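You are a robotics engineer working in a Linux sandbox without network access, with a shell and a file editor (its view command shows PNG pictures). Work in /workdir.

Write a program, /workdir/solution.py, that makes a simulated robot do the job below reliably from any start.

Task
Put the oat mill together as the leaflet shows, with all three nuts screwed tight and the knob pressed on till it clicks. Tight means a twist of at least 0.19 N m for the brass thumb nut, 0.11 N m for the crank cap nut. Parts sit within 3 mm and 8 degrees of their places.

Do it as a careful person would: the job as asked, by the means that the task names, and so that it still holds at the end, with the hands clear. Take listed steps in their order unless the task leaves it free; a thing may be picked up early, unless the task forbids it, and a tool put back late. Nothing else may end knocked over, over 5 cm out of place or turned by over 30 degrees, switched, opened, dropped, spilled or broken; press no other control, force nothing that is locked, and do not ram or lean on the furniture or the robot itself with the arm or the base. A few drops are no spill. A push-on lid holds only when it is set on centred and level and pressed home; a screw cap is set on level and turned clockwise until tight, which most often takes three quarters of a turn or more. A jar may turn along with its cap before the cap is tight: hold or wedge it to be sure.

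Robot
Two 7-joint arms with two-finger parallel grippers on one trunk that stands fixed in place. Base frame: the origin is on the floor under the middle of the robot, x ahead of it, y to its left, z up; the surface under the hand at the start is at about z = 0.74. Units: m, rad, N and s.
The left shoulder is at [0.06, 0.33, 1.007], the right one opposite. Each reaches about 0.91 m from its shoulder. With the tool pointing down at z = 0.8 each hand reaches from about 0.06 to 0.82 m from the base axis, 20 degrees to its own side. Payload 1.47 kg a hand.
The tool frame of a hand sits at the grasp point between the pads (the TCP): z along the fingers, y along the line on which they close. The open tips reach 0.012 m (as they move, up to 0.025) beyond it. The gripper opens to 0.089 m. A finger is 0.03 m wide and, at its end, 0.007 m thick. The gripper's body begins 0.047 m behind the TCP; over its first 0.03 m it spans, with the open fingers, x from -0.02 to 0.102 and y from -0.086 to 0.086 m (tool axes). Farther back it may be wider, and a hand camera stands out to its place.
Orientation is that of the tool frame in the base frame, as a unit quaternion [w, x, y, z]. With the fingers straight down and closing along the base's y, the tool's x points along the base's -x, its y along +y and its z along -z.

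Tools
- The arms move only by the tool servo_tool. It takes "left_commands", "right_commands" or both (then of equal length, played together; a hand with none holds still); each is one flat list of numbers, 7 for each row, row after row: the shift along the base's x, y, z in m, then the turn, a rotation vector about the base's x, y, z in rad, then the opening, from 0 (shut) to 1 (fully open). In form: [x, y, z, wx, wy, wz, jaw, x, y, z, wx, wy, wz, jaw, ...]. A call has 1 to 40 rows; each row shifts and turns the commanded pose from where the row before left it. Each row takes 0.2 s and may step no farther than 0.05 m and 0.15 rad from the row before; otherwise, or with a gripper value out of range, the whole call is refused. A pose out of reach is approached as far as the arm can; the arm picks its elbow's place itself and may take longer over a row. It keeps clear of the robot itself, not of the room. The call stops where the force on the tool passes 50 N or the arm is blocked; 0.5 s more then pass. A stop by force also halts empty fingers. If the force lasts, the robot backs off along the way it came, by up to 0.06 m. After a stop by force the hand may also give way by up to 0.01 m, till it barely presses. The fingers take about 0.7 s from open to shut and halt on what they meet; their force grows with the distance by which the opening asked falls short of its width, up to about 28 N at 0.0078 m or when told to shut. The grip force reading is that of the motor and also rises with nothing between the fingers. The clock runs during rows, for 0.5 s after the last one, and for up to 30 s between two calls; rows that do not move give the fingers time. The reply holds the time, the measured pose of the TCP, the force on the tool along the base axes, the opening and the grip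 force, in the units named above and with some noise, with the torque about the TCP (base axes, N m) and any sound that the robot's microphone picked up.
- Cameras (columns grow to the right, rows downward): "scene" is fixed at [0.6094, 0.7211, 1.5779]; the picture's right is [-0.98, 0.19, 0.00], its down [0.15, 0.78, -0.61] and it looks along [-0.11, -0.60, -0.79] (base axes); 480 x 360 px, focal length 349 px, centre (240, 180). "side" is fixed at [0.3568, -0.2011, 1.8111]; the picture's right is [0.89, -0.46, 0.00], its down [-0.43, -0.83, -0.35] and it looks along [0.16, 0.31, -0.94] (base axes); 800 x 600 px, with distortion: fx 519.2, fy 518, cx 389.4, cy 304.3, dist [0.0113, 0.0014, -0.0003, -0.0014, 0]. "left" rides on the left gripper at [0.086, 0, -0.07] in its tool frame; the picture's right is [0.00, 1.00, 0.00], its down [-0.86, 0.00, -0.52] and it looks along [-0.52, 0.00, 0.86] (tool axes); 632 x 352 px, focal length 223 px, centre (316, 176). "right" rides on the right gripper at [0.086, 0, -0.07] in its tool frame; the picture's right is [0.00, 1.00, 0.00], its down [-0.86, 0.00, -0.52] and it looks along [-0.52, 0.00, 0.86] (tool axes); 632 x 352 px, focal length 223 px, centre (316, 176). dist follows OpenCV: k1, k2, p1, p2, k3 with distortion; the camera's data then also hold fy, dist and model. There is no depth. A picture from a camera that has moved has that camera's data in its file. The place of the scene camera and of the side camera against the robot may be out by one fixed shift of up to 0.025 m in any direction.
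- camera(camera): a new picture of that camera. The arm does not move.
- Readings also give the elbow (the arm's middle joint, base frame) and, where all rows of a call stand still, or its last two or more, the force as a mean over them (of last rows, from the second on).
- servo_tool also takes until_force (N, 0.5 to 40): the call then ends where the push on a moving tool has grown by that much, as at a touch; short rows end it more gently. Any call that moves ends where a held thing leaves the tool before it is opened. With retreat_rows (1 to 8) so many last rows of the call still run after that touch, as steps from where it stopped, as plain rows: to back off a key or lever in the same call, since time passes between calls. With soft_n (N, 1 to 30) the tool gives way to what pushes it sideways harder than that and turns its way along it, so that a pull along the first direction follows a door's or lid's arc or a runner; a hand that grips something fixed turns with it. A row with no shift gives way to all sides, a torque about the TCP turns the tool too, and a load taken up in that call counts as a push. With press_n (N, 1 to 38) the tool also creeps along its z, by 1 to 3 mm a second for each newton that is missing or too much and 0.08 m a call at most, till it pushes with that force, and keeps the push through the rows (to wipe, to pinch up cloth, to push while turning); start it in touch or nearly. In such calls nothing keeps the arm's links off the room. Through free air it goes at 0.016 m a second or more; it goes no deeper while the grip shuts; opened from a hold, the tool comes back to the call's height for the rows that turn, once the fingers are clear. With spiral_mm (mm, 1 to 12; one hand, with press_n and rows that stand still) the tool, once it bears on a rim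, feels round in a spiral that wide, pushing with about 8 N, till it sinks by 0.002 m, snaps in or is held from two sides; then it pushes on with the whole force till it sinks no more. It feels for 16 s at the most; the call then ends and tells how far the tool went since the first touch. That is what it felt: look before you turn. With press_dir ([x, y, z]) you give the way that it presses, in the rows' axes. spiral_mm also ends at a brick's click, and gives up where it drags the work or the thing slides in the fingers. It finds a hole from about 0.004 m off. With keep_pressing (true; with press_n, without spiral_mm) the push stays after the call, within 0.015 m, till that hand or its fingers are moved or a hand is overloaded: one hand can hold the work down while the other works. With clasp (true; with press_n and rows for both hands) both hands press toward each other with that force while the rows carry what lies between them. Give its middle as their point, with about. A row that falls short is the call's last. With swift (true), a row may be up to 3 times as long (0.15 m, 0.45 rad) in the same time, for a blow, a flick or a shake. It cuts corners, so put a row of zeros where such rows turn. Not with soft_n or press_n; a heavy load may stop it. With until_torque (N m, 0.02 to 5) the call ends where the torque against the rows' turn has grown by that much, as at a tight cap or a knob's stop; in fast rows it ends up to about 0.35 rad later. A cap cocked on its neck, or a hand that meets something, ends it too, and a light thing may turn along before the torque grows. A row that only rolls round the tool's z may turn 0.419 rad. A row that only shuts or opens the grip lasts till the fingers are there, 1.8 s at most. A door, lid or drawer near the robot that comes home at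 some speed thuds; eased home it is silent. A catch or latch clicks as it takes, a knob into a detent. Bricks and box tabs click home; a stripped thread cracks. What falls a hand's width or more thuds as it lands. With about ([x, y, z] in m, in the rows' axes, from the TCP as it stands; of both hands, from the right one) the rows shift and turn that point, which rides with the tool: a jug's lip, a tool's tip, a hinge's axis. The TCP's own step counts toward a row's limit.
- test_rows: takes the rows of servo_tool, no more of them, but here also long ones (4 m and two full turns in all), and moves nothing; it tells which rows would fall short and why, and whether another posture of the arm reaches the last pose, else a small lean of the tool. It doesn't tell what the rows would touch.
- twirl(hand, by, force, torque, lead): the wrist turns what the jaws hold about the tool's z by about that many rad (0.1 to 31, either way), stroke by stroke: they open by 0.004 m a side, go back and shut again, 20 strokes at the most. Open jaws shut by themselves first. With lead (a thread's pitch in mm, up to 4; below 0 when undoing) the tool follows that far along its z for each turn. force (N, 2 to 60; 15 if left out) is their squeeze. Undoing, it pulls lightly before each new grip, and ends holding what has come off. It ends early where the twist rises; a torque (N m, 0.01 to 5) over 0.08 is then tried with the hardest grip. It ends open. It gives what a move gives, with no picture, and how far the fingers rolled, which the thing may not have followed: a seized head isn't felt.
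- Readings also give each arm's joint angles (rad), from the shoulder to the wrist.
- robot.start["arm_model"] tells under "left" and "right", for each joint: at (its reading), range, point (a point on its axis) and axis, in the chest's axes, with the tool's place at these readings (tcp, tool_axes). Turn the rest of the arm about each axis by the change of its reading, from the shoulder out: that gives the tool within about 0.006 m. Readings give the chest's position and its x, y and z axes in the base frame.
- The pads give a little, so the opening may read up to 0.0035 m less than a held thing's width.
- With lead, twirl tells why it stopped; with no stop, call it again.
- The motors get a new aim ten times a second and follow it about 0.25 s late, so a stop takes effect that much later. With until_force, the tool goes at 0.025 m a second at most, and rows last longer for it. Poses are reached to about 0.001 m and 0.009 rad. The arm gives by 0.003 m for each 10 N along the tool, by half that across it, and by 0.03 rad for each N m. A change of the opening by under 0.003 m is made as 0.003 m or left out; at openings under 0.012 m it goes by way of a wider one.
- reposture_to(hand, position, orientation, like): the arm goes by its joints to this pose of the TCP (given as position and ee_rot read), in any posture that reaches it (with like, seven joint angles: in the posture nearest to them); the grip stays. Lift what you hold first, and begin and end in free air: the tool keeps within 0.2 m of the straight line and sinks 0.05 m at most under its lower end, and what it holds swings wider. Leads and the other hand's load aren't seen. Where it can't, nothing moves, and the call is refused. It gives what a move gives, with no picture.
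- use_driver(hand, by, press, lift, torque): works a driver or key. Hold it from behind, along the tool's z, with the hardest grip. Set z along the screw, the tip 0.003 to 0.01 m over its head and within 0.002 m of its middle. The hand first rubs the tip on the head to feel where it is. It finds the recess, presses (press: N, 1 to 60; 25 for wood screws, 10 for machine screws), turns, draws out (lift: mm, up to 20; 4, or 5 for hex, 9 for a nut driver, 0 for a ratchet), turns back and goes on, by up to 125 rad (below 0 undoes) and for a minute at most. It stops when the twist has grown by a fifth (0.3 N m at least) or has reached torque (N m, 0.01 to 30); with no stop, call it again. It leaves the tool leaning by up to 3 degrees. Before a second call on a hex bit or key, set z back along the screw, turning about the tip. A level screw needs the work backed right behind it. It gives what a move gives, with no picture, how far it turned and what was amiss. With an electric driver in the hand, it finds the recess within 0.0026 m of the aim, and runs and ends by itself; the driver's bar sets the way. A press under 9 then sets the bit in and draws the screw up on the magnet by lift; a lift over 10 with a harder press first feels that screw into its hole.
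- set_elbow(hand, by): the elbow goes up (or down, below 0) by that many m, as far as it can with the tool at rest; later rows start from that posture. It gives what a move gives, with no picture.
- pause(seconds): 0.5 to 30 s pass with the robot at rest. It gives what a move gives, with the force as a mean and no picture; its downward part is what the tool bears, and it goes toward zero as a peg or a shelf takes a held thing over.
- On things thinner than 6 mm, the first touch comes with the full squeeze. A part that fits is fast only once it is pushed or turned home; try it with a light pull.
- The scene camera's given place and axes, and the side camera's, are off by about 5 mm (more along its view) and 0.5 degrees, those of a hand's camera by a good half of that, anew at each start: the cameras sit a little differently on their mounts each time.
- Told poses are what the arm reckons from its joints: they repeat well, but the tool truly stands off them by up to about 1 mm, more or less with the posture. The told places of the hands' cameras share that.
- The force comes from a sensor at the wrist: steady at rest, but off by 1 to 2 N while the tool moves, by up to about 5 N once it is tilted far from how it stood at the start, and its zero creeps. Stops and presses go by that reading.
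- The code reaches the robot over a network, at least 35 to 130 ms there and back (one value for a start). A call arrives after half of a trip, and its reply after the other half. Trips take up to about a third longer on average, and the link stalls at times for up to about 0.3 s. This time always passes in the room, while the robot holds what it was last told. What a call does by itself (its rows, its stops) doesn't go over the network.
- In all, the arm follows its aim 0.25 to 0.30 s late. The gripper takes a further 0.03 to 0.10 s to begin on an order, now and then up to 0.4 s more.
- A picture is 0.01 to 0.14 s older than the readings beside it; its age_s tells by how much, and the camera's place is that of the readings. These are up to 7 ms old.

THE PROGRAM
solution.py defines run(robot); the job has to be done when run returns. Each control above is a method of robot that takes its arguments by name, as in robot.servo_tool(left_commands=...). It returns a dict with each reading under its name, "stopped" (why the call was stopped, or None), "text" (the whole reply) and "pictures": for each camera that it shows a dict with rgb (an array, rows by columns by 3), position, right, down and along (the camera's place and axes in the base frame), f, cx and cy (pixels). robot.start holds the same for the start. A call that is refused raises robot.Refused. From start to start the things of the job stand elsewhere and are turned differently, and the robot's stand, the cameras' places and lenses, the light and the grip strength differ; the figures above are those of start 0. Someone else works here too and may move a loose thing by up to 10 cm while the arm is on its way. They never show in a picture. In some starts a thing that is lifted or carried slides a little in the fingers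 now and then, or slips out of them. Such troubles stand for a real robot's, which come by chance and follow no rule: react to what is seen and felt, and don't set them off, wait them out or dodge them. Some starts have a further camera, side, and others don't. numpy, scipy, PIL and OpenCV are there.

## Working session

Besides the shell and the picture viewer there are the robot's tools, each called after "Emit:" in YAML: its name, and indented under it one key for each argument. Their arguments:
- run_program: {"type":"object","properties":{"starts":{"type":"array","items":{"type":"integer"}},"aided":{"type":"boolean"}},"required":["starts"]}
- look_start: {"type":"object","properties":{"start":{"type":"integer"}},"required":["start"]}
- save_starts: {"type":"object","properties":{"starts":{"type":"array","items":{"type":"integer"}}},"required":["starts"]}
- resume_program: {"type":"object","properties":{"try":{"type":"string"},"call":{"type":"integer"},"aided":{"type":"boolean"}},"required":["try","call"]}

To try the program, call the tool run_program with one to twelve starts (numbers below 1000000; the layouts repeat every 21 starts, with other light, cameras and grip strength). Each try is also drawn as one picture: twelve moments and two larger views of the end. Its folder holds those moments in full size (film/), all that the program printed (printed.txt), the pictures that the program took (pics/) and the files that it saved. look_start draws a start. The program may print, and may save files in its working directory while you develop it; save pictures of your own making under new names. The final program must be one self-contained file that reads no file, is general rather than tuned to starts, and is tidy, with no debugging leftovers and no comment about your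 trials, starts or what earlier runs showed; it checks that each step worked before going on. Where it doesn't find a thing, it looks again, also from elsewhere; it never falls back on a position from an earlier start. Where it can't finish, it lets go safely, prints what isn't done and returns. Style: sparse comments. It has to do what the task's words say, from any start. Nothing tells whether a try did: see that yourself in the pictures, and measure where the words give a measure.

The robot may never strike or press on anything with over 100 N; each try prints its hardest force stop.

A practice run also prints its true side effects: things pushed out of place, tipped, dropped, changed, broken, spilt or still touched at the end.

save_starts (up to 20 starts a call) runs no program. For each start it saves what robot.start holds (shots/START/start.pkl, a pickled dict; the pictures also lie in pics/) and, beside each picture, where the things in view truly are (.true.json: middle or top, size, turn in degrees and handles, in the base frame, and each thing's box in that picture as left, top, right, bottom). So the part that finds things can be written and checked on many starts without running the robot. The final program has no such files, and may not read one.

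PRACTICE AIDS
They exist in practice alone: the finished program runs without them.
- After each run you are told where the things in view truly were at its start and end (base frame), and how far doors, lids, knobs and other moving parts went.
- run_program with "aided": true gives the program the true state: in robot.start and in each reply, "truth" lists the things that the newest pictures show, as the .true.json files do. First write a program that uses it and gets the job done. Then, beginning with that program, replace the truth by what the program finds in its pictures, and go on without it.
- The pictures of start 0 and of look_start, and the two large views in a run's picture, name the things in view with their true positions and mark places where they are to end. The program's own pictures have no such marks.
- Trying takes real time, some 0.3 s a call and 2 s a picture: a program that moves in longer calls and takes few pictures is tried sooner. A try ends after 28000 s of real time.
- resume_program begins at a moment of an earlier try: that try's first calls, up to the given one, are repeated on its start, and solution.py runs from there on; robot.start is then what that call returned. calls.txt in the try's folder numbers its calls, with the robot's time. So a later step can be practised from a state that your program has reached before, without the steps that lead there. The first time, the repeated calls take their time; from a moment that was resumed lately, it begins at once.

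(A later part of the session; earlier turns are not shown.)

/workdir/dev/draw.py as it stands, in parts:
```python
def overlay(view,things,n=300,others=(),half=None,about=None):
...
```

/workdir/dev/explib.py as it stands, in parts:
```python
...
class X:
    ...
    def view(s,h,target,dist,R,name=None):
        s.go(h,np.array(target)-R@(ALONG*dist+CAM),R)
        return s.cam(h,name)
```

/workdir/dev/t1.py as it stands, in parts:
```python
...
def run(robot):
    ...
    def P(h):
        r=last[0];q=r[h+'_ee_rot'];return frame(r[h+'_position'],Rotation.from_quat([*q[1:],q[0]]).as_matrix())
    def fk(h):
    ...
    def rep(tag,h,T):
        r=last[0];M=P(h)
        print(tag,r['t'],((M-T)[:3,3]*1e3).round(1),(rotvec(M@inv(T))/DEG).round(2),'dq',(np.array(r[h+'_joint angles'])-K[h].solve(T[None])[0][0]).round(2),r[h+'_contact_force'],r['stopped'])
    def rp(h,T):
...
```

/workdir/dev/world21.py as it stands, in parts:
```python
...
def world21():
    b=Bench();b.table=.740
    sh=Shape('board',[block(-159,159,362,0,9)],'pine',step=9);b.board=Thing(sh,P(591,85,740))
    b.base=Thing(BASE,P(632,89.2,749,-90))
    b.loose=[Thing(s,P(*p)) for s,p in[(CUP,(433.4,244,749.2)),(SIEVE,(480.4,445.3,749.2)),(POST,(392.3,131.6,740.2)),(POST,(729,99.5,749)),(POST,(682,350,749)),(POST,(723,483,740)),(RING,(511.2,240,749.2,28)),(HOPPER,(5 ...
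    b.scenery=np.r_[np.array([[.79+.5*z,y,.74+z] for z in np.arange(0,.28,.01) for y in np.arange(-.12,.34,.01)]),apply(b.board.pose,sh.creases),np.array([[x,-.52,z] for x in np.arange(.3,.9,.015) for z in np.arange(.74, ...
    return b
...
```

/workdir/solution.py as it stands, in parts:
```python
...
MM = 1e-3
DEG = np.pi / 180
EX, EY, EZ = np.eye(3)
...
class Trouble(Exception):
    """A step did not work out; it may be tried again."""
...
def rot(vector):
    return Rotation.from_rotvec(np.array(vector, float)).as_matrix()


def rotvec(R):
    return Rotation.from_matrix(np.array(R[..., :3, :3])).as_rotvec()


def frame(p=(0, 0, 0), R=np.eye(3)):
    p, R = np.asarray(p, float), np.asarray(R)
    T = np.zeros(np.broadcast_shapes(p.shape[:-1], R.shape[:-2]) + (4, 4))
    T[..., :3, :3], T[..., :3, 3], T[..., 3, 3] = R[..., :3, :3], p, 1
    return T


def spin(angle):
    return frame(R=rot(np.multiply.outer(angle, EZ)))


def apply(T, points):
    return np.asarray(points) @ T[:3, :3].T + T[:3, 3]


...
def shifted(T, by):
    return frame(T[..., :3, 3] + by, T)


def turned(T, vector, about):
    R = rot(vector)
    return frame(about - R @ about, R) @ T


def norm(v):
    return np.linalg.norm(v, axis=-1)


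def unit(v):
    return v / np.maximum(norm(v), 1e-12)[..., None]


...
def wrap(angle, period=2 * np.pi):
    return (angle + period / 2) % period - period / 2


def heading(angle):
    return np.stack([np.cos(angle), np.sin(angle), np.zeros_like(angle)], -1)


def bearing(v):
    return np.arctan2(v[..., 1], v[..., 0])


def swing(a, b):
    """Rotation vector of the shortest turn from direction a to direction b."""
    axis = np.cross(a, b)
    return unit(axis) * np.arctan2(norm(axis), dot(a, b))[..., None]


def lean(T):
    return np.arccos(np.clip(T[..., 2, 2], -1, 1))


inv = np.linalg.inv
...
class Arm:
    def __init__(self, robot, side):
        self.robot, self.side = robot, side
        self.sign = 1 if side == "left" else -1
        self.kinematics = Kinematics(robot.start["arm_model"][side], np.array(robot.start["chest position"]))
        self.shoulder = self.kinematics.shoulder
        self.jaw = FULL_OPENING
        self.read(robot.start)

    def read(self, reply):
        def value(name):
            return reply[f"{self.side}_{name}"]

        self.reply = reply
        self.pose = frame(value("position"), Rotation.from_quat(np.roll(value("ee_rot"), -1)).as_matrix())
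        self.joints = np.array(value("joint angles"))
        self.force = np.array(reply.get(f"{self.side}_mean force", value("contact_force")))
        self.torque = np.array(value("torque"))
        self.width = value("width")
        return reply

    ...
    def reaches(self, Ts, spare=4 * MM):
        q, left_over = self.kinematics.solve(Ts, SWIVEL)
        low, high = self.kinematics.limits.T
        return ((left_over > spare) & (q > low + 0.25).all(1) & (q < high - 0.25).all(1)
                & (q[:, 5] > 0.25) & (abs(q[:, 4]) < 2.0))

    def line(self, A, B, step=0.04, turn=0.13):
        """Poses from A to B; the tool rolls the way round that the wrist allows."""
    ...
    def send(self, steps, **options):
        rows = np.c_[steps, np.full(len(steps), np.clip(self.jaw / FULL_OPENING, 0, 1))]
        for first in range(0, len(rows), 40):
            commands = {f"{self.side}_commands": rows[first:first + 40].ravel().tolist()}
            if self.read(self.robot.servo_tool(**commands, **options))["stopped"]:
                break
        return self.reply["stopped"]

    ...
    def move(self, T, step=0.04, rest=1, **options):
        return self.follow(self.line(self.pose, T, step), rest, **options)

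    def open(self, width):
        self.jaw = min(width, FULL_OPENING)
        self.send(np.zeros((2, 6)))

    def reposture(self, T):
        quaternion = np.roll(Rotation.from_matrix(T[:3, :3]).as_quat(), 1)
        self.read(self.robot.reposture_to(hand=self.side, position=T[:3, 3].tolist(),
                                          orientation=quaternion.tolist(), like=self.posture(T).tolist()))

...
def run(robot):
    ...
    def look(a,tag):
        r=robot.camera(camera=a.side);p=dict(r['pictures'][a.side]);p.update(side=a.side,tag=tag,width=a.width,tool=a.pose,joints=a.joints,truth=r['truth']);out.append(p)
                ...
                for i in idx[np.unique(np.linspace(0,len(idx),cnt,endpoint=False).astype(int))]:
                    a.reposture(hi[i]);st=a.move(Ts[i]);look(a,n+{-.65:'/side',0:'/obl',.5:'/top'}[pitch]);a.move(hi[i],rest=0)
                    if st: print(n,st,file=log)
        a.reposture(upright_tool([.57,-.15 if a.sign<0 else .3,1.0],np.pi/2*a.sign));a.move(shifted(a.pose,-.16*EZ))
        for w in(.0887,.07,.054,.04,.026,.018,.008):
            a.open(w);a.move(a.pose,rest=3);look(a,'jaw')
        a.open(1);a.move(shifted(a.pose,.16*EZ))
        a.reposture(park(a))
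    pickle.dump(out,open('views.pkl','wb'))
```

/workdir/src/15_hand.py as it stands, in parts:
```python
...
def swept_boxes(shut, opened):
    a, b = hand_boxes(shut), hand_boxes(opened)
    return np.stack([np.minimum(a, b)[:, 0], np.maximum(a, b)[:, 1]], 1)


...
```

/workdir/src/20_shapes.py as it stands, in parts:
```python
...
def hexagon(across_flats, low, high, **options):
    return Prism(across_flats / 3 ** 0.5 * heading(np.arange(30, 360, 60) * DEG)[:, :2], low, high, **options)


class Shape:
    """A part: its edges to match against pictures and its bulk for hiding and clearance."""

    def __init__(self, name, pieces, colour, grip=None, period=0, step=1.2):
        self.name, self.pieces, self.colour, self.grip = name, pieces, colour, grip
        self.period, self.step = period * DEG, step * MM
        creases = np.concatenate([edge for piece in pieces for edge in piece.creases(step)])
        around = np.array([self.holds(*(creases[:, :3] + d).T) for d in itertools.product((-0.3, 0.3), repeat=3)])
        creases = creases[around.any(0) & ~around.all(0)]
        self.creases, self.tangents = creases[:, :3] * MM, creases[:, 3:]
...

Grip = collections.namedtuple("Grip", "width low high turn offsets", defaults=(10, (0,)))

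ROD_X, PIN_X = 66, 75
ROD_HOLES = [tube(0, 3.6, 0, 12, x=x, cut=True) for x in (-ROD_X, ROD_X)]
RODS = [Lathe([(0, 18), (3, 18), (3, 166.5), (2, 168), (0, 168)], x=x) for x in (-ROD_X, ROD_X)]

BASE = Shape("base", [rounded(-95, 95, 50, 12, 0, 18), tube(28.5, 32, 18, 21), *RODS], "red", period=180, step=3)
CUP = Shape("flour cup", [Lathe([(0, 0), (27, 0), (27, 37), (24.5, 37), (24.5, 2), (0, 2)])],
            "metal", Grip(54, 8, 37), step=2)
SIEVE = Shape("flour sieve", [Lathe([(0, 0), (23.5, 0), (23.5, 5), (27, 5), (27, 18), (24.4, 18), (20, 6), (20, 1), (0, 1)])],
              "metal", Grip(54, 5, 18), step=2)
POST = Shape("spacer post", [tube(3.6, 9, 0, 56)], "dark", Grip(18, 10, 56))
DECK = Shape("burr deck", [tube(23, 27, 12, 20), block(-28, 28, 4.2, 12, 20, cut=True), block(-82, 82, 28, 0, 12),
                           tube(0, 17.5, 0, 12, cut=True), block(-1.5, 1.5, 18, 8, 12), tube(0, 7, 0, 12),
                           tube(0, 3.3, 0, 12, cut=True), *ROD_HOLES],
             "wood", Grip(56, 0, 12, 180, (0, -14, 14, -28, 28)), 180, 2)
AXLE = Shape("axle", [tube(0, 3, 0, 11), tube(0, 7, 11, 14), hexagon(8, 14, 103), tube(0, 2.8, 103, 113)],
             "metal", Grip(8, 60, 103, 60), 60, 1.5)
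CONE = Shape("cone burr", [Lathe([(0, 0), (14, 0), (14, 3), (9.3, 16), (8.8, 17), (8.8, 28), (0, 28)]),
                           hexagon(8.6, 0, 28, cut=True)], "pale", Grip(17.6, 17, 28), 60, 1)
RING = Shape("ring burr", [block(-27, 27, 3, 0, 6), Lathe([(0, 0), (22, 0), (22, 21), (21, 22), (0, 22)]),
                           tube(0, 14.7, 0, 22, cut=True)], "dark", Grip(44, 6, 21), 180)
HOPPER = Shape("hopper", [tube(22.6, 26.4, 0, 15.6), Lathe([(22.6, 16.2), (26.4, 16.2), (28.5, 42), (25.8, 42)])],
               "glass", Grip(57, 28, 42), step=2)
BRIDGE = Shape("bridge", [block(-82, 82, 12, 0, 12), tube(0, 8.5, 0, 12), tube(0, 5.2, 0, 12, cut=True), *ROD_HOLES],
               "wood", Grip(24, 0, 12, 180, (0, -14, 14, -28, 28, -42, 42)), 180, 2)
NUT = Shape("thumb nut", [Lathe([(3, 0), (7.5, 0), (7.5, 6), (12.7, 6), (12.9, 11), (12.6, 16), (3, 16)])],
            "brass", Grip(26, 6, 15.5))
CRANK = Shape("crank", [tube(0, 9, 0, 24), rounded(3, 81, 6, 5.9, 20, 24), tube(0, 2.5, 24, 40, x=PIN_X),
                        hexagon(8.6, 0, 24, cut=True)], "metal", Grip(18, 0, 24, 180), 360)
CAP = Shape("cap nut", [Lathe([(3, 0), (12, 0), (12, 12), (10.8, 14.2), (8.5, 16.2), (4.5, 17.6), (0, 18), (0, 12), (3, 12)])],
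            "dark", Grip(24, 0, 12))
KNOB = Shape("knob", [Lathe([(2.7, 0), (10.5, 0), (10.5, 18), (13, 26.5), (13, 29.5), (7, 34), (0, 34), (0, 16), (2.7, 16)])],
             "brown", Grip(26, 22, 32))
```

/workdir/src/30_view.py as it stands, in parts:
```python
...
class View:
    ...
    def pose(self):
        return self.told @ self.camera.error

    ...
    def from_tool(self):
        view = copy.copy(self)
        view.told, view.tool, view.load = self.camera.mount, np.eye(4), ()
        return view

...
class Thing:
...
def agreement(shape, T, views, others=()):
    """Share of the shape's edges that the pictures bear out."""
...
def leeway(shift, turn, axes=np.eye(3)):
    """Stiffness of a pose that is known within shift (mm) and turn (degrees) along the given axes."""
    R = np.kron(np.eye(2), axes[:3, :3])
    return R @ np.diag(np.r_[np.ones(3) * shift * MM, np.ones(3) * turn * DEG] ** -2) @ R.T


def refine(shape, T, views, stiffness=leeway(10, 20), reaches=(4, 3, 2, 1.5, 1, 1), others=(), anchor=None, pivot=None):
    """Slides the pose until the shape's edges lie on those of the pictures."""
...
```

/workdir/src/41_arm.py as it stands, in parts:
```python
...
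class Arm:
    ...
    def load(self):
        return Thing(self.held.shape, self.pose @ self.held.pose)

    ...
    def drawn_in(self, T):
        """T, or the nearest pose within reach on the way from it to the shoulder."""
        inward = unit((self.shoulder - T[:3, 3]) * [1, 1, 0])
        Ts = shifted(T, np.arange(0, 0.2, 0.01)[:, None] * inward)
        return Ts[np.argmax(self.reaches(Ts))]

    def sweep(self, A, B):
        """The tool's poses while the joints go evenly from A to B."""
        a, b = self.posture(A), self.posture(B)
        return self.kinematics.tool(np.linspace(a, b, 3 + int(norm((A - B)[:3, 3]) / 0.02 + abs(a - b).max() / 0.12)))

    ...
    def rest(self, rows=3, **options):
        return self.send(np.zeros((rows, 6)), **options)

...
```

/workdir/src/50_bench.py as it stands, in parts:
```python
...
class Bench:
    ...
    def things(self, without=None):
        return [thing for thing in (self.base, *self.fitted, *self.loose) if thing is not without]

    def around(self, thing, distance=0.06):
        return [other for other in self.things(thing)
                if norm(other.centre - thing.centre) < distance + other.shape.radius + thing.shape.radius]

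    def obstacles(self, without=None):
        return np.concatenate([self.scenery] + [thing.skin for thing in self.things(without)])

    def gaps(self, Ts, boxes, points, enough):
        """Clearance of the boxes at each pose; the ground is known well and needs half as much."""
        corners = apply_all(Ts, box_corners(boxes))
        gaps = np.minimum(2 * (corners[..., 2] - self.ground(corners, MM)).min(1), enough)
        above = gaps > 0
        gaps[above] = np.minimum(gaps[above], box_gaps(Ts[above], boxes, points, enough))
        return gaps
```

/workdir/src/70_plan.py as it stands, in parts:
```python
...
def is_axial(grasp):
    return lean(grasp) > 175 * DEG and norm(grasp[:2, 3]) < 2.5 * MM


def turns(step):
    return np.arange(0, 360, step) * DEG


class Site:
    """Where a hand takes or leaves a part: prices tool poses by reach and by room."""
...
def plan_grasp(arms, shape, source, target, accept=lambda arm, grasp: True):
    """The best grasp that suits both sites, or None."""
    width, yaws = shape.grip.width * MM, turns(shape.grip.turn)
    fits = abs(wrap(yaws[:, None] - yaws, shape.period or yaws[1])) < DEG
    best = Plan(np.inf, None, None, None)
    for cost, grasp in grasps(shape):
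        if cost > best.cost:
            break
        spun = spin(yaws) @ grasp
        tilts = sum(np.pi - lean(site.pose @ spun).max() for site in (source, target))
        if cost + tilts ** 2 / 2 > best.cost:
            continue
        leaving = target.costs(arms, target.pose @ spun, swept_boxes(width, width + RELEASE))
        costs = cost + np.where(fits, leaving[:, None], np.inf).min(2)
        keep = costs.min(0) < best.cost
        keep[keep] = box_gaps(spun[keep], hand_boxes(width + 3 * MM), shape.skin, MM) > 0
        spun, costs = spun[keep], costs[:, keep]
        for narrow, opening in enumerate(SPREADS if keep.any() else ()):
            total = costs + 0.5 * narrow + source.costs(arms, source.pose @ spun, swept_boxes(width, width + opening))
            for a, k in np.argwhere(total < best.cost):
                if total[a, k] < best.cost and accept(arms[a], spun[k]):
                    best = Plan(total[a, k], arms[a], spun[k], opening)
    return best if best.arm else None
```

```bash
cd /workdir && cat > src/80_job.py <<'E'


# The job

Step = collections.namedtuple("Step", "shape x seat lips torque", defaults=(None,))
Step.__doc__ = "A part's place in the mill (mm), and the heights at which it meets other parts on its way down."

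ROD_TOP, AXLE_TOP, HEX_TOP = (BASE, 168), (AXLE, 188), (AXLE, 178)
LEAFLET = [Step(CUP, 0, 18, [(BASE, 21)]),
           Step(SIEVE, 0, 50, [(CUP, 55)]),
           Step(POST, -ROD_X, 18, [ROD_TOP]),
           Step(POST, ROD_X, 18, [ROD_TOP]),
           Step(DECK, 0, 74, [ROD_TOP]),
           Step(AXLE, 0, 75, [(DECK, 86)]),
           Step(CONE, 0, 89, [AXLE_TOP, HEX_TOP]),
           Step(RING, 0, 86, [AXLE_TOP, (DECK, 94)]),
           Step(HOPPER, 0, 94, [AXLE_TOP, (RING, 108)]),
           Step(POST, -ROD_X, 86, [ROD_TOP]),
           Step(POST, ROD_X, 86, [ROD_TOP]),
           Step(BRIDGE, 0, 142, [AXLE_TOP, HEX_TOP, ROD_TOP]),
           Step(NUT, -ROD_X, 154, [ROD_TOP], 0.19),
           Step(NUT, ROD_X, 154, [ROD_TOP], 0.19),
           Step(CRANK, 0, 154, [AXLE_TOP, HEX_TOP]),
           Step(CAP, 0, 178, [AXLE_TOP], 0.11),
           Step(KNOB, PIN_X, 178, [(CRANK, 194)])]


class Job:
    def __init__(self, robot):
        self.robot = robot
        self.arms = [Arm(robot, side) for side in ("left", "right")]
        self.bench = Bench()

    # Moving about

    def route(self, arm, goal):
        """Two poses over the arm's start and its goal, with a clear way through them."""
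        boxes, points = arm.boxes(), self.bench.obstacles()

        def clear(path, margin):
            return self.bench.gaps(path, boxes, points, margin + MM).min() >= margin

        ends = np.array([arm.pose, goal])
        margins = self.bench.gaps(ends, boxes, points, 8 * MM) - 2 * MM
        for margin in (25 * MM, 10 * MM):
            for height in np.arange(ends[:, 2, 3].min(), self.bench.table + 0.42, 0.025):
                over = [arm.drawn_in(shifted(T, max(height - T[2, 3], 0) * EZ)) for T in ends]
                if (arm.reaches(np.array(over)).all() and clear(arm.sweep(*over), margin)
                        and all(clear(line(end, T, 0.01), least) for end, T, least in zip(ends, over, margins))):
                    return over
        raise Trouble("no clear way")

    def travel(self, arm, goal):
        for other in self.arms:
            if other is not arm and goal is not arm.parking and not is_near(other.pose, other.parking, 0.02):
                self.travel(other, other.parking)
        first, second = self.route(arm, goal)
        for go, T in ((arm.move, first), (arm.reposture, second), (arm.move, goal)):
            if not is_near(arm.pose, T, MM) and go(T):
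                raise Trouble("the arm was stopped on its way")

    def aim(self, arm, goal, drop=0.0):
        """Brings the tool onto goal as closely as the arm allows."""
        for above in (0.6 * drop, 0.3 * drop, 0, 0):
            if not is_near(arm.pose, goal, 0.2 * MM):
                arm.move(shifted(goal, above * EZ), step=0.015, rest=2)

    # Picking

    def pick(self, thing, plan):
        arm, shape = plan.arm, thing.shape
        width = shape.grip.width * MM
        arm.open(width + plan.spread)
        self.travel(arm, arm.drawn_in(thing.pose @ plan.grasp @ frame(-0.06 * EZ)))
        views = [arm.look()]
        thing.pose = refine(shape, thing.pose, views, leeway((5, 5, 0.1), (0.1, 0.1, 3)), others=self.bench.around(thing))
        arm.move(thing.pose @ plan.grasp @ frame(-0.035 * EZ), rest=0)
        if arm.move(thing.pose @ plan.grasp, step=4 * MM, until_force=6):
            raise Trouble("the fingers met something")
        views.append(arm.look())
        thing.pose = refine(shape, thing.pose, views, leeway((2, 2, 0.3), (0.1, 0.1, 3)), others=self.bench.around(thing))
        arm.open(0)
        if abs(arm.width + MM - width) > 3.5 * MM:
            raise Trouble("missed the " + shape.name)
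        self.bench.loose.remove(thing)
        arm.held = Thing(shape, squared(shape, inv(arm.pose) @ thing.pose))
        arm.move(shifted(arm.pose, 0.03 * EZ), step=6 * MM)
        self.check_load(arm, [arm.look()])

    def check_load(self, arm, views):
        held = arm.held
        twist = 0.1 if held.shape.grip.turn > 10 else 2
        stiffness = leeway((1, 0.5, 0.3), (0.1, 0.3, twist), upright_axes(held.pose))
        held.pose = refine(held.shape, held.pose, [view.from_tool() for view in views], stiffness)

    # Fitting

    def mate(self, shape):
        return next(thing for thing in (self.bench.base, *self.bench.fitted) if thing.shape is shape)

    def place_at(self, step, lip, height):
        """Pose of the part at this height in the mill when it is in line with the lip."""
        base, mate = self.bench.base.pose, self.mate(lip[0]).pose
        spot = apply(mate, [step.x * MM, 0, base[2, 3] + lip[1] * MM - mate[2, 3]])
        yaw = bearing(base[:3, 0]) + wrap(bearing(mate[:3, 0]) - bearing(base[:3, 0]), lip[0].period or 1e-6)
        return frame(np.r_[spot[:2], base[2, 3] + height * MM], spin(yaw))

    def site(self, step, without=None):
        return Site(self.bench, self.place_at(step, step.lips[-1], step.seat), (step.lips[0][1] + 10 - step.seat) * MM, without)

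    def best_turn(self, arm, site):
        options = spin(turns(arm.held.shape.period / DEG or 5))
        width = arm.held.shape.grip.width * MM
        costs = site.costs([arm], site.pose @ options @ inv(arm.held.pose), swept_boxes(width, width + RELEASE))[0]
        if not np.isfinite(costs).any():
            raise Trouble("the part cannot be set down as it is held")
        return options[np.argmin(costs)]

    def insert(self, arm, step):
        turn = self.best_turn(arm, self.site(step))

        def tool(lip, height):
            return self.place_at(step, lip, height) @ turn @ inv(arm.held.pose)

        over = tool(step.lips[0], step.lips[0][1] + 12)
        aside = over[:3, 1] * np.sign(over[:3, 1] @ (arm.shoulder - over[:3, 3]))
        self.travel(arm, arm.drawn_in(shifted(over, 0.05 * aside)))
        views = [arm.look()]
        arm.move(over, rest=0)
        ends = [lip[1] + 4 for lip in step.lips[1:]] + [step.seat - 2]
        for lip, end in zip(step.lips, ends):
            arm.move(tool(lip, lip[1] + 4), rest=2)
            views.append(arm.look())
            self.check_load(arm, views[-2:])
            mate = self.mate(lip[0])
            mate.pose = refine(mate.shape, mate.pose, views, leeway((2, 2, 0.3), (2, 2, 0.3) if lip[0] is AXLE else (0.1, 0.1, 1)),
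                               others=self.bench.around(mate))
            self.aim(arm, tool(lip, lip[1] + 1.5), 2.5 * MM)
            views.append(arm.look())
            height = self.lower(arm, max(lip[1] - 5, end), 1)
            if height > lip[1] - 2:
                arm.look()
                arm.rest(10, press_n=6, spiral_mm=3, press_dir=[0, 0, -1])
            if step.torque or step.shape is KNOB:
                break
            if self.height(arm) > end + 12:
                self.lower(arm, end + 10, 5)
            if self.height(arm) > end + 2.5:
                self.lower(arm, end, 1.2)
        arm.look()

    def height(self, arm):
        return (arm.load.pose[2, 3] - self.bench.base.pose[2, 3]) / MM

    def lower(self, arm, height, pace):
        arm.move(shifted(arm.pose, (height - self.height(arm)) * MM * EZ), step=pace * MM, rest=2, until_force=5)
        return self.height(arm)

    def let_go(self, arm, things):
        thing = arm.load
        arm.held = None
        arm.open(thing.shape.grip.width * MM + RELEASE)
        things.append(thing)
        arm.move(shifted(arm.pose, 0.03 * EZ), step=8 * MM)
        return thing


def is_near(A, B, distance):
    return norm((A - B)[:3, 3]) + 0.05 * norm(rotvec(A @ inv(B))) < distance


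def upright_axes(pose):
    """Axes in the tool frame: across the held part, along the closing line, and along the part."""
    z = pose[:3, 2]
    x = unit(np.cross(EY, z))
    return np.c_[x, np.cross(z, x), z]


def squared(shape, pose):
    """The part's pose in the tool frame once the pads have centred and straightened it."""
    grip = shape.grip
    pivot = apply(pose, min(grip.high * MM, apply(inv(pose), 0.017 * EZ)[2]) * EZ)
    if len(grip.offsets) > 1:
        pivot = pivot - pose[:3, 0] * (pose[:3, 0] @ (pivot - 0.017 * EZ))
    closing = bearing(pose[1, :3])
    if grip.turn > 10:
        closing -= wrap(closing - np.pi / 2, grip.turn * DEG)
    return shifted(turned(pose, swing(pose[:3, :3] @ heading(closing), EY), pivot), -pivot[1] * EY)
E
sed -i 's/np.arange(30, 360, 60) \* DEG/np.arange(30, 360, 60) * DEG/' src/20_shapes.py
cat > dev/hook.py <<'E'


import pickle,time,traceback,sys
np.set_printoptions(suppress=True,precision=2,linewidth=170)
LOG=open('log.txt','w');VIEWS=[];CALLS=[0]
def log(*a): print(*a,file=LOG,flush=True)
class Spy:
    def __init__(s,r): s.r=r;s.start=r.start;s.Refused=r.Refused
    def __getattr__(s,n):
        def f(**k):
            CALLS[0]+=1
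            r=getattr(s.r,n)(**k)
            if n=='camera': return r
            h=k.get('hand') or ('left' if 'left_commands' in k else 'right')
            rows=np.reshape(k.get(h+'_commands',[]),(-1,7))
            o={a:b for a,b in k.items() if a not in('hand','position','orientation','like',h+'_commands')}
            ex={a:b for a,b in r.items() if not a.startswith(('left_','right_','chest')) and a not in('text','t','pictures','truth') and b is not None}
            more=[l for l in r['text'].split('\n') if l.strip() and l.split(':')[0] not in r]
            log(f"  #{CALLS[0]} {r['t']:.0f}s {h[0]} {n[:5]}",*([len(rows),(rows[:,:3].sum(0)*1e3).round(1)] if len(rows) else []),o or '','->',(np.array(r[h+'_position'])*1e3).round(1),'F',np.round(r.get(h+'_mean force',r[h+'_contact_force']),1),'w%.1f'%(r[h+'_width']*1e3),ex or '',more or '')
            return r
        return f
def spy(cls,name,after=None,before=None):
    g=isinstance(cls,dict);f=cls[name] if g else getattr(cls,name)
    def w(*a,**k):
        if before: before(*a,**k)
        r=f(*a,**k)
        if after: after(r,*a,**k)
        return r
    if g: cls[name]=w
    else: setattr(cls,name,w)
def _look(v,a):
    v.n=len(VIEWS);v.call=CALLS[0];VIEWS.append(dict(v.picture,side=a.side,tag='',width=a.width,tool=a.pose,call=CALLS[0],held=a.held and (a.held.shape.name,a.held.pose)))
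spy(Arm,'look',_look)
FITS=[]
def _ref(T,sh,T0,views,*a,**k):
    who=sys._getframe(2).f_code.co_name
    if who in QUIET or not views: return
    d=inv(T0)@T
    log(f'  fit{len(FITS)} {who} {sh.name} v{[v.n for v in views]}',pp(T),'moved',((apply(T,sh.centre)-apply(T0,sh.centre))*1e3).round(1),(rotvec(T@inv(T0))/DEG).round(1),'ag %.2f'%agreement(sh,T,views[-1:],k.get('others',())))
    im=overlay(views[-1],[(sh,T)],240,k.get('others',()));cv2.putText(im,f'{len(FITS)} {who}',(2,12),0,.45,(255,0,0),1);FITS.append(im)
QUIET=set()
spy(globals(),'refine',_ref)
def dump():
    for v in VIEWS: v['rgb']=cv2.imencode('.png',np.uint8(v['rgb']))[1]
    pickle.dump(VIEWS,open('views.pkl','wb'));pickle.dump([cv2.imencode('.jpg',f)[1] for f in FITS],open('fits.pkl','wb'))
E
cat > dev/e1.py <<'E'

def run(robot):
    try: go(Spy(robot))
    except Exception: log(traceback.format_exc())
    dump()
def go(robot):
    J=Job(robot);b=J.bench=world21()
    for a in J.arms:
        x=np.array(CAL21[a.side]);a.camera.error=frame(x[:3]*MM,rot(x[3:]*DEG));a.reposture(a.parking)
    for st in LEAFLET:
        log('STEP',st.shape.name)
        ps=[(plan_grasp(J.arms,st.shape,Site(b,th.pose,.03,th),J.site(st,th),lambda a,g:not st.torque or is_axial(g)),th) for th in b.loose if th.shape is st.shape]
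        p,th=min(ps,key=lambda e:e[0].cost if e[0] else 99)
        if p is None: continue
        log('plan',p.cost,p.arm.side,'lean',180-lean(p.grasp)/DEG);a=p.arm
        J.pick(th,p);J.insert(a,st);log('HEIGHT',J.height(a),'want',st.seat)
        if st.torque:
            for i in range(4):
                r=a.read(robot.twirl(hand=a.side,by=25,lead=1,torque=st.torque*1.4));a.look()
                if r['stopped']: break
        if st.shape is KNOB:
            a.rest(10,press_n=20,press_dir=[0,0,-1]);a.look()
        th=J.let_go(a,b.fitted)
        th.pose=refine(th.shape,th.pose,[a.look()],leeway((2,2,.3),(.3,.3,1)),others=b.around(th))
E
cat > mk.sh <<'E'
#!/bin/sh
# usage: mk.sh [dev files]  -> solution.py
cd /workdir; cat src/*.py > solution.py; for f in "$@"; do echo >> solution.py; cat dev/$f.py >> solution.py; done; python -m py_compile solution.py
E
chmod +x mk.sh; ./mk.sh draw hook world21 e1; grep -n "hexagon" src/20_shapes.py | head -3
```

```text
87:def hexagon(across_flats, low, high, **options):
174:AXLE = Shape("axle", [tube(0, 3, 0, 11), tube(0, 7, 11, 14), hexagon(8, 14, 103), tube(0, 2.8, 103, 113)],
177:                           hexagon(8.6, 0, 28, cut=True)], "pale", Grip(17.6, 17, 28), 60, 1)
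```

```bash
cd /workdir && python - <<'E'
def sub(p,*prs):
    s=open(p).read()
    for a,b in zip(prs[::2],prs[1::2]):
        assert a in s,(p,a); s=s.replace(a,b)
    open(p,'w').write(s)
sub('src/20_shapes.py','''Grip = collections.namedtuple("Grip", "width low high turn offsets", defaults=(10, (0,)))
''','''class Grip:
    """Where the pads may bear on a part: all round it, or on flats that face the given bearings."""

    def __init__(self, width, low, high, flats=(), offsets=(0,)):
        self.width, self.low, self.high, self.flat, self.offsets = width * MM, low, high, bool(flats), offsets
        self.yaws = (np.array(flats or range(0, 360, 10)) - 90) * DEG

''','Grip(56, 0, 12, 180,','Grip(56, 0, 12, SIDES,','Grip(24, 0, 12, 180,','Grip(24, 0, 12, SIDES,','Grip(18, 0, 24, 180)','Grip(18, 0, 24, SIDES)','Grip(8, 60, 103, 60)','Grip(8, 60, 103, range(0, 360, 60))','ROD_X, PIN_X = 66, 75\n','ROD_X, PIN_X = 66, 75\nSIDES = (90, 270)\n')
sub('src/70_plan.py','grip.width * MM','grip.width','turns(shape.grip.turn)','shape.grip.yaws','shape.period or yaws[1]','shape.period or DEG')
sub('src/80_job.py','grip.width * MM','grip.width','grip.turn > 10','grip.flat','wrap(closing - np.pi / 2, grip.turn * DEG)','min(wrap(closing - np.pi / 2 - grip.yaws), key=abs)')
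open('dev/ed.py','w').write('''def sub(p,*prs):
    import glob
    p=glob.glob('/workdir/src/'+p+'*')[0] if p[0].isdigit() else p
    s=open(p).read()
    for a,b in zip(prs[::2],prs[1::2]):
        assert a in s,(p,a); s=s.replace(a,b)
    open(p,'w').write(s)
''')
E
./mk.sh draw hook world21 e1
```

```text
(no output)
```

Emit:
run_program:
  starts: [21]

```text
start 21: the program ran to its end; ended at 356 s after 229 calls; force stops 3, the hardest at 50 N; side effects: none; picture: runs/010_start21/film.png
truly, at the start (base frame, m): flour cup middle [0.434, 0.244, 0.767], turned 93.0 degrees; flour sieve middle [0.481, 0.445, 0.758], turned 94.0 degrees; spacer post middle [0.393, 0.132, 0.768], turned 20.0 degrees; spacer post middle [0.723, 0.483, 0.768], turned 167.0 degrees; spacer post middle [0.682, 0.35, 0.777], turned -90.0 degrees; spacer post middle [0.729, 0.1, 0.777], turned 131.0 degrees; burr deck middle [0.477, 0.034, 0.759], turned -149.0 degrees; mill axle middle [0.682, -0.075, 0.806], turned -90.0 degrees; cone burr middle [0.723, -0.264, 0.763], turned -174.0 degrees; ring burr middle [0.512, 0.24, 0.76], turned 28.0 degrees; mill hopper middle [0.556, 0.467, 0.767], turned -4.0 degrees; mill bridge middle [0.414, -0.131, 0.752], turned 98.0 degrees; mill crank middle [0.484, -0.219, 0.761], turned -90.0 degrees; brass thumb nut middle [0.482, 0.177, 0.757], turned 74.0 degrees; brass thumb nut middle [0.733, -0.145, 0.757], turned -73.0 degrees; crank cap nut middle [0.592, -0.215, 0.758], turned -90.0 degrees
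truly, at the end (base frame, m): flour cup middle [0.633, 0.091, 0.787], turned -119.0 degrees; flour sieve middle [0.633, 0.09, 0.809], turned 109.0 degrees; spacer post middle [0.632, 0.156, 0.797], turned 49.0 degrees; spacer post middle [0.723, 0.483, 0.768], turned 167.0 degrees; spacer post middle [0.682, 0.35, 0.777], turned -90.0 degrees; spacer post middle [0.633, 0.024, 0.797], turned 128.0 degrees; burr deck middle [0.633, 0.089, 0.835], turned 90.0 degrees; mill axle middle [0.633, 0.089, 0.882], turned -30.0 degrees; cone burr middle [0.633, 0.089, 0.854], turned 90.0 degrees; ring burr middle [0.511, 0.237, 0.76], turned 28.0 degrees; mill hopper middle [0.556, 0.467, 0.766], turned -4.0 degrees; mill bridge middle [0.414, -0.131, 0.752], turned 98.0 degrees; mill crank middle [0.484, -0.219, 0.761], turned -90.0 degrees; brass thumb nut middle [0.482, 0.177, 0.757], turned 74.0 degrees; brass thumb nut middle [0.733, -0.145, 0.757], turned -73.0 degrees; crank cap nut middle [0.592, -0.215, 0.758], turned -90.0 degrees
```

```bash
cd /workdir && cut -c1-210 runs/010_start21/log.txt | sed 's/  */ /g' | awk 'NR<32 || /STEP|HEIGHT|fit|stopp|Trace|Trouble|spiral/' | head -120
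```

```text
 #1 4s l repos -> [ 360. 369.5 1086.5] F [ 0. -0.2 0. ] w88.8 
 #2 7s r repos -> [ 359.4 -290.8 1087.4] F [-0.1 0. -0.1] w88.8 
STEP flour cup
plan 0.6694682641990937 left lean 0.0
 #3 9s l servo 3 [0. 0. 0.] -> [ 359.9 369.6 1086.4] F [ 0.1 -0.4 0. ] w69.9 {"left joints allow a turn about the tool's z of": [4.363, -4.712]} 
 #4 12s l repos -> [433.2 243.9 848.5] F [ 0.2 -0.2 0. ] w69.9 
 fit0 pick flour cup v[0] [433.5 243.9 749.2 yaw 0.0 lean 0.0@98] moved [ 0.1 -0.1 0. ] [-0. -0. 0.] ag 0.67
 #6 13s l servo 1 [ 0.3 0. -24.4] -> [433.9 244.4 825.4] F [ 0.1 0.1 -0.1] w69.9 {"left joints allow a turn about the tool's z of": [5.76, -1.222]} 
 #7 15s l servo 11 [ -0.4 -0.5 -36.3] {'until_force': 6} -> [433.7 243.9 788.4] F [ 0. -0.2 0.3] w69.9 {"left joints allow a turn about the tool's z of": [4.712, -2.094]} 
 fit1 pick flour cup v[0, 1] [433.6 243.9 749.3 yaw 0.0 lean 0.1@99] moved [0.1 0.1 0.1] [-0. -0. 0.] ag 0.54
 #9 17s l servo 3 [0. 0. 0.] -> [433.7 243.9 788.7] F [-0.1 -0.2 0.4] w54.1 {"left joints allow a turn about the tool's z of": [4.712, -2.094]} 
 #10 19s l servo 7 [ 0. 0. 30.] -> [434.1 243.7 818.6] F [ 0.3 -0.5 -0.7] w54.1 {"left joints allow a turn about the tool's z of": [5.76, -1.222]} 
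 fit2 check_load flour cup v[2] [-0.3 -0.7 39.4 yaw 90.0 lean 179.3@1] moved [-0.1 -0.7 -0. ] [ 0. -0.3 0. ] ag 0.52
 #12 22s l servo 9 [ 0. 0. 175.] -> [433.5 243.6 994.2] F [ 0.3 -0.6 -0.7] w54.1 {"left joints allow a turn about the tool's z of": [5.934, -1.047]} 
 #13 27s l repos -> [590.6 118.2 993.9] F [-0.2 -0.1 -0.4] w54.1 
 #14 29s l servo 8 [ -0. 0.1 -172.5] -> [595.9 117.8 834.9] F [ 0.2 1.9 18.5] w54.1 {"left joints allow a turn about the tool's z of": [1.745, -5.411]} 
 #16 30s l servo 2 [ 35.6 -28.1 -13.5] -> [599.2 116.5 834.8] F [-0.9 0.1 1.1] w54.1 {'stopped': 'stopped in row 2 (left hand): the force on the tool passed its limit at 50 N (the readings are from after th
 #17 31s l servo 4 [ 32.3 -26.8 -21.4] -> [606.2 113.3 835. ] F [-0.5 -0.5 0. ] w54.1 {'stopped': 'stopped in row 2 (left hand): the force on the tool passed its limit at 50 N (the readings are from after th
 fit3 check_load flour cup v[3, 4] [-0.5 -0.0 39.5 yaw 90.0 lean 179.1@2] moved [-0.1 0.6 0.1] [ 0. -0.2 0. ] ag 0.55
 fit4 insert base v[3, 4] [632.0 90.0 749.0 yaw -89.7 lean 0.1@-166] moved [-0.1 0.8 0. ] [ 0. -0.1 0.3] ag 0.57
 #19 32s l servo 5 [ 25.8 -23.3 -22.5] -> [618.1 107.5 835.7] F [ 0. -0.2 0.2] w54.1 {'stopped': 'stopped in row 3 (left hand): the force on the tool passed its limit at 50 N (the readings are from after th
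 #20 34s l servo 5 [ 13.9 -17.5 -23.9] -> [631.6 90.8 811.4] F [ 0.1 -0.3 -0.5] w54.1 {"left joints allow a turn about the tool's z of": [1.745, -5.236], 'stops so far': '3, the hardest at 50 N'} 
 #21 35s l servo 3 [ 0.4 -0.8 -0.4] -> [632.4 90. 811. ] F [-0.1 -0.3 -0.4] w54.1 {"left joints allow a turn about the tool's z of": [1.745, -5.236], 'stops so far': '3, the hardest at 50 N'} 
 #22 36s l servo 3 [-0.4 0. 0. ] -> [632.5 90. 811.1] F [-0.1 -0.3 -0.5] w54.1 {"left joints allow a turn about the tool's z of": [1.745, -5.236], 'stops so far': '3, the hardest at 50 N'} 
 #24 38s l servo 9 [ 0. 0. -6.6] {'until_force': 5} -> [632.6 89.6 808.8] F [ 0.2 -0.4 0.1] w54.1 {'stopped': "stopped in row 8 (left hand): the force on the tool changed by as much as was asked; the comm
 #26 56s l servo 10 [0. 0. 0.] {'press_n': 6, 'spiral_mm': 3, 'press_dir': [0, 0, -1]} -> [633.8 90.9 808.7] F [-0.6 -0.4 5. ] w54.1 {"left joints allow a turn about the tool's z of": [1.745, -5.236], 'the l
 #27 57s l servo 6 [ 0. 0. -4.2] {'until_force': 5} -> [633.7 90.9 808.6] F [-0.2 -0.1 0.4] w54.1 {'stopped': "stopped in row 5 (left hand): the force on the tool changed by as much as was asked; the comm
HEIGHT 20.053019391026215 want 18
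 #29 58s l servo 3 [0. 0. 0.] -> [633.8 90.9 808.6] F [-0.2 -0.2 0. ] w62.8 {"left joints allow a turn about the tool's z of": [1.745, -5.236], 'stops so far': '3, the hardest at 50 N'} 
 #30 60s l servo 5 [ 0. 0. 30.] -> [634.2 90.7 838.3] F [ 0. -0.2 -0.1] w62.8 {"left joints allow a turn about the tool's z of": [1.745, -5.061], 'stops so far': '3, the hardest at 50 N'} 
 fit5 go flour cup v[8] [632.9 91.1 769.1 yaw 147.4 lean 0.3@-123] moved [-0.9 0.1 -0. ] [ 0. -0.1 -0. ] ag 0.63
STEP flour sieve
 fit6 pick flour sieve v[9] [480.4 445.3 749.2 yaw -0.0 lean 0.0@-17] moved [-0. 0. -0.] [ 0. 0. -0.] ag 0.58
 fit7 pick flour sieve v[9, 10] [480.6 445.2 749.0 yaw 0.0 lean 0.0@41] moved [ 0.2 -0.1 -0.2] [-0. 0. 0.] ag 0.57
 fit8 check_load flour sieve v[11] [-0.4 0.4 34.2 yaw -139.9 lean 179.9@173] moved [-0.3 0.4 -0.1] [ 0. -0. 0.] ag 0.52
 fit9 check_load flour sieve v[12, 13] [-0.4 0.5 34.2 yaw -139.9 lean 180.0@112] moved [0. 0.1 0. ] [ 0. -0.1 0. ] ag 0.61
 fit10 insert flour cup v[12, 13] [633.0 91.2 769.2 yaw 147.4 lean 0.3@-125] moved [0.1 0. 0.2] [ 0. -0. -0.] ag 0.49
 #56 96s l servo 5 [ 0. 0. -2.9] {'until_force': 5} -> [633.1 89.8 834.1] F [-0.2 -0.5 0.7] w53.6 {'stopped': "stopped in row 4 (left hand): the force on the tool changed by as much as was asked; the comm
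HEIGHT 50.908647789485 want 50
 fit11 go flour sieve v[16] [632.6 90.7 799.9 yaw 15.3 lean 0.2@-74] moved [-0.2 0.1 -0. ] [ 0. -0. -0.] ag 0.72
STEP spacer post
 fit12 pick spacer post v[17] [392.2 132.0 740.2 yaw 0.0 lean 0.0@152] moved [-0.1 0.4 -0. ] [-0. -0. 0.] ag 0.71
 fit13 pick spacer post v[17, 18] [392.3 131.8 740.2 yaw 0.0 lean 0.0@173] moved [ 0.2 -0.2 -0. ] [ 0. -0. 0.] ag 0.70
 fit14 check_load spacer post v[19] [-18.8 0.4 55.3 yaw -145.9 lean 148.2@0] moved [-0.1 0.4 -0.1] [ 0. -0.1 0. ] ag 0.48
 fit15 check_load spacer post v[20, 21] [-18.8 0.6 55.4 yaw -145.9 lean 148.2@0] moved [0.1 0.2 0.1] [ 0. -0. 0.] ag 0.53
 fit16 insert base v[20, 21] [632.0 89.5 749.1 yaw -90.0 lean 0.1@-175] moved [-0. -0.5 0.1] [-0. -0. -0.4] ag 0.59
 #85 141s l servo 11 [ 0. 0. -10.2] {'until_force': 5} -> [637.9 167. 826. ] F [-0.4 -0.6 0.5] w17.3 {'stopped': "stopped in row 10 (left hand): the force on the tool changed by as much as was asked; th
HEIGHT 19.970758672429366 want 18
 fit17 go spacer post v[24] [631.4 155.7 769.1 yaw 34.9 lean 0.1@-13] moved [-0.2 0.4 -0. ] [-0. 0. 0.] ag 0.55
STEP spacer post
 fit18 pick spacer post v[25] [728.5 99.8 749.0 yaw 0.0 lean 0.0@-110] moved [-0.5 0.3 -0. ] [ 0. -0. 0.] ag 0.72
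 fit19 pick spacer post v[25, 26] [728.4 99.8 749.0 yaw -0.0 lean 0.0@-109] moved [-0.1 0. 0. ] [ 0. -0. -0.] ag 0.70
 fit20 check_load spacer post v[27] [-19.0 0.5 55.3 yaw -98.6 lean 148.2@0] moved [0.1 0.5 0. ] [ 0. -0. 0.] ag 0.60
 fit21 check_load spacer post v[28, 29] [-19.0 0.6 55.3 yaw -98.6 lean 148.3@0] moved [0. 0.1 0. ] [0. 0.1 0. ] ag 0.54
 fit22 insert base v[28, 29] [631.8 89.7 749.1 yaw -89.9 lean 0.1@160] moved [-0.2 0.3 -0. ] [-0. 0. 0.2] ag 0.64
 #115 187s l servo 11 [ 0. 0. -9.8] {'until_force': 5} -> [635.8 35.9 825.8] F [-0.5 -0.5 0.4] w17.7 {'stopped': "stopped in row 10 (left hand): the force on the tool changed by as much as was asked; the 
HEIGHT 19.63386621797314 want 18
 fit23 go spacer post v[32] [632.1 23.7 768.7 yaw -4.6 lean 0.3@-180] moved [-0.1 0.1 0. ] [-0.1 0. -0. ] ag 0.54
STEP burr deck
 fit24 pick burr deck v[33] [476.5 34.1 749.0 yaw 30.8 lean 0.1@25] moved [-0.7 0.8 0. ] [-0. 0. 0.] ag 0.58
 fit25 pick burr deck v[33, 34] [476.4 34.0 749.0 yaw 30.8 lean 0.1@29] moved [-0. -0.1 -0. ] [-0. 0.1 -0. ] ag 0.53
 fit26 check_load burr deck v[35] [-12.8 0.6 25.4 yaw 0.0 lean 179.7@1] moved [0.8 0.6 0.2] [0. 0.1 0. ] ag 0.49
 fit27 check_load burr deck v[36, 37] [-12.8 0.6 25.4 yaw -0.0 lean 179.8@4] moved [-0.1 0. -0.1] [ 0. 0.1 -0. ] ag 0.51
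 fit28 insert base v[36, 37] [631.8 90.1 749.1 yaw -90.0 lean 0.1@178] moved [0.1 0.3 0. ] [ 0. 0. -0.1] ag 0.70
 #145 233s l servo 11 [ 0. 0. -9.9] {'until_force': 5} -> [632.5 76.6 850.4] F [-0.5 -0.4 0.2] w55.9 {'stopped': "stopped in row 10 (left hand): the force on the tool changed by as much as was asked; the 
HEIGHT 75.91222242373662 want 74
 fit29 go burr deck v[40] [631.5 89.8 824.8 yaw -90.1 lean 0.2@-167] moved [-0.6 0.4 -0.2] [-0.1 0. 0.1] ag 0.55
STEP axle
 fit30 pick axle v[41] [682.5 -76.2 749.1 yaw -89.7 lean 0.0@1] moved [ 0.4 -0.3 -0. ] [-0. 0. 0.3] ag 0.43
 fit31 pick axle v[41, 42] [682.4 -76.1 749.1 yaw -90.3 lean 0.0@14] moved [-0.1 0.1 -0. ] [-0. 0. -0.5] ag 0.52
 fit32 check_load axle v[43] [-11.7 0.3 102.1 yaw 30.3 lean 171.7@0] moved [-0.1 0.3 0. ] [ 0. -0.1 0. ] ag 0.38
 fit33 check_load axle v[44, 45] [-12.5 0.4 101.9 yaw 30.3 lean 171.9@-0] moved [-1. 0.1 -0.3] [-0. 0.2 -0. ] ag 0.37
 fit34 insert burr deck v[44, 45] [632.3 88.7 824.6 yaw -90.0 lean 0.2@-172] moved [ 0.8 -1.1 -0.2] [-0. 0. 0.1] ag 0.57
HEIGHT 75.88151611139804 want 75
 fit35 go axle v[48] [631.5 88.7 825.0 yaw -30.2 lean 0.5@6] moved [-0.4 -0.1 -0. ] [-0.1 0. -0. ] ag 0.48
STEP cone burr
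 fit36 pick cone burr v[49] [723.0 -264.9 749.0 yaw 5.7 lean 0.0@-46] moved [-0.1 0.1 0. ] [0. 0. 0.1] ag 0.55
 fit37 pick cone burr v[49, 50] [723.0 -264.9 749.0 yaw 5.3 lean 0.0@-43] moved [0. 0. 0.] [ 0. 0. -0.3] ag 0.45
 fit38 check_load cone burr v[51] [-17.6 0.2 39.3 yaw 90.6 lean 148.3@0] moved [0.3 0.2 0.2] [-0. -0. 0.] ag 0.48
 fit39 check_load cone burr v[52, 53] [-17.5 0.2 39.5 yaw 90.4 lean 148.3@-0] moved [0.1 0. 0.1] [ 0.1 -0. -0.1] ag 0.43
 fit40 insert axle v[52, 53] [632.8 88.7 825.0 yaw -30.2 lean 0.4@-108] moved [ 0.7 -0.3 0. ] [ 0.4 -0.6 -0. ] ag 0.20
 fit41 check_load cone burr v[54, 55] [-17.6 0.2 39.5 yaw 90.4 lean 148.2@-0] moved [-0.1 0. 0.1] [ 0. -0. -0.] ag 0.40
 fit42 insert axle v[52, 53, 54, 55] [632.8 88.9 825.0 yaw -30.2 lean 0.5@-103] moved [-0. 0.1 0. ] [ 0.1 0. -0. ] ag 0.13
HEIGHT 90.63654005443922 want 89
 fit43 go cone burr v[58] [633.0 88.6 839.7 yaw -90.4 lean 0.3@104] moved [-0.2 -0.5 0. ] [ 0. -0. -0.] ag 0.42
STEP ring burr
 fit44 pick ring burr v[59] [512.3 238.9 749.2 yaw 27.6 lean 0.0@-156] moved [ 1.1 -1.1 -0. ] [ 0. -0. -0.4] ag 0.56
 fit45 pick ring burr v[59, 60] [512.3 239.2 749.1 yaw 27.9 lean 0.0@-153] moved [-0. 0.2 -0.1] [ 0. -0. 0.3] ag 0.46
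 fit46 check_load ring burr v[61] [-17.5 0.2 37.0 yaw 89.7 lean 147.9@-0] moved [0.2 0.2 0.2] [-0. -0. 0.] ag 0.47
 #229 356s r servo 11 [ -6.3 -7.8 225. ] -> [511. 229.5 971.3] F [-0.7 -0.7 -0.3] w0.0 {'stopped': 'stopped in row 7 (right hand): the held thing left the tool; the commanded pose is now the measured one', 
Traceback (most recent call last):
<run_path>.Trouble: the arm was stopped on its way
```

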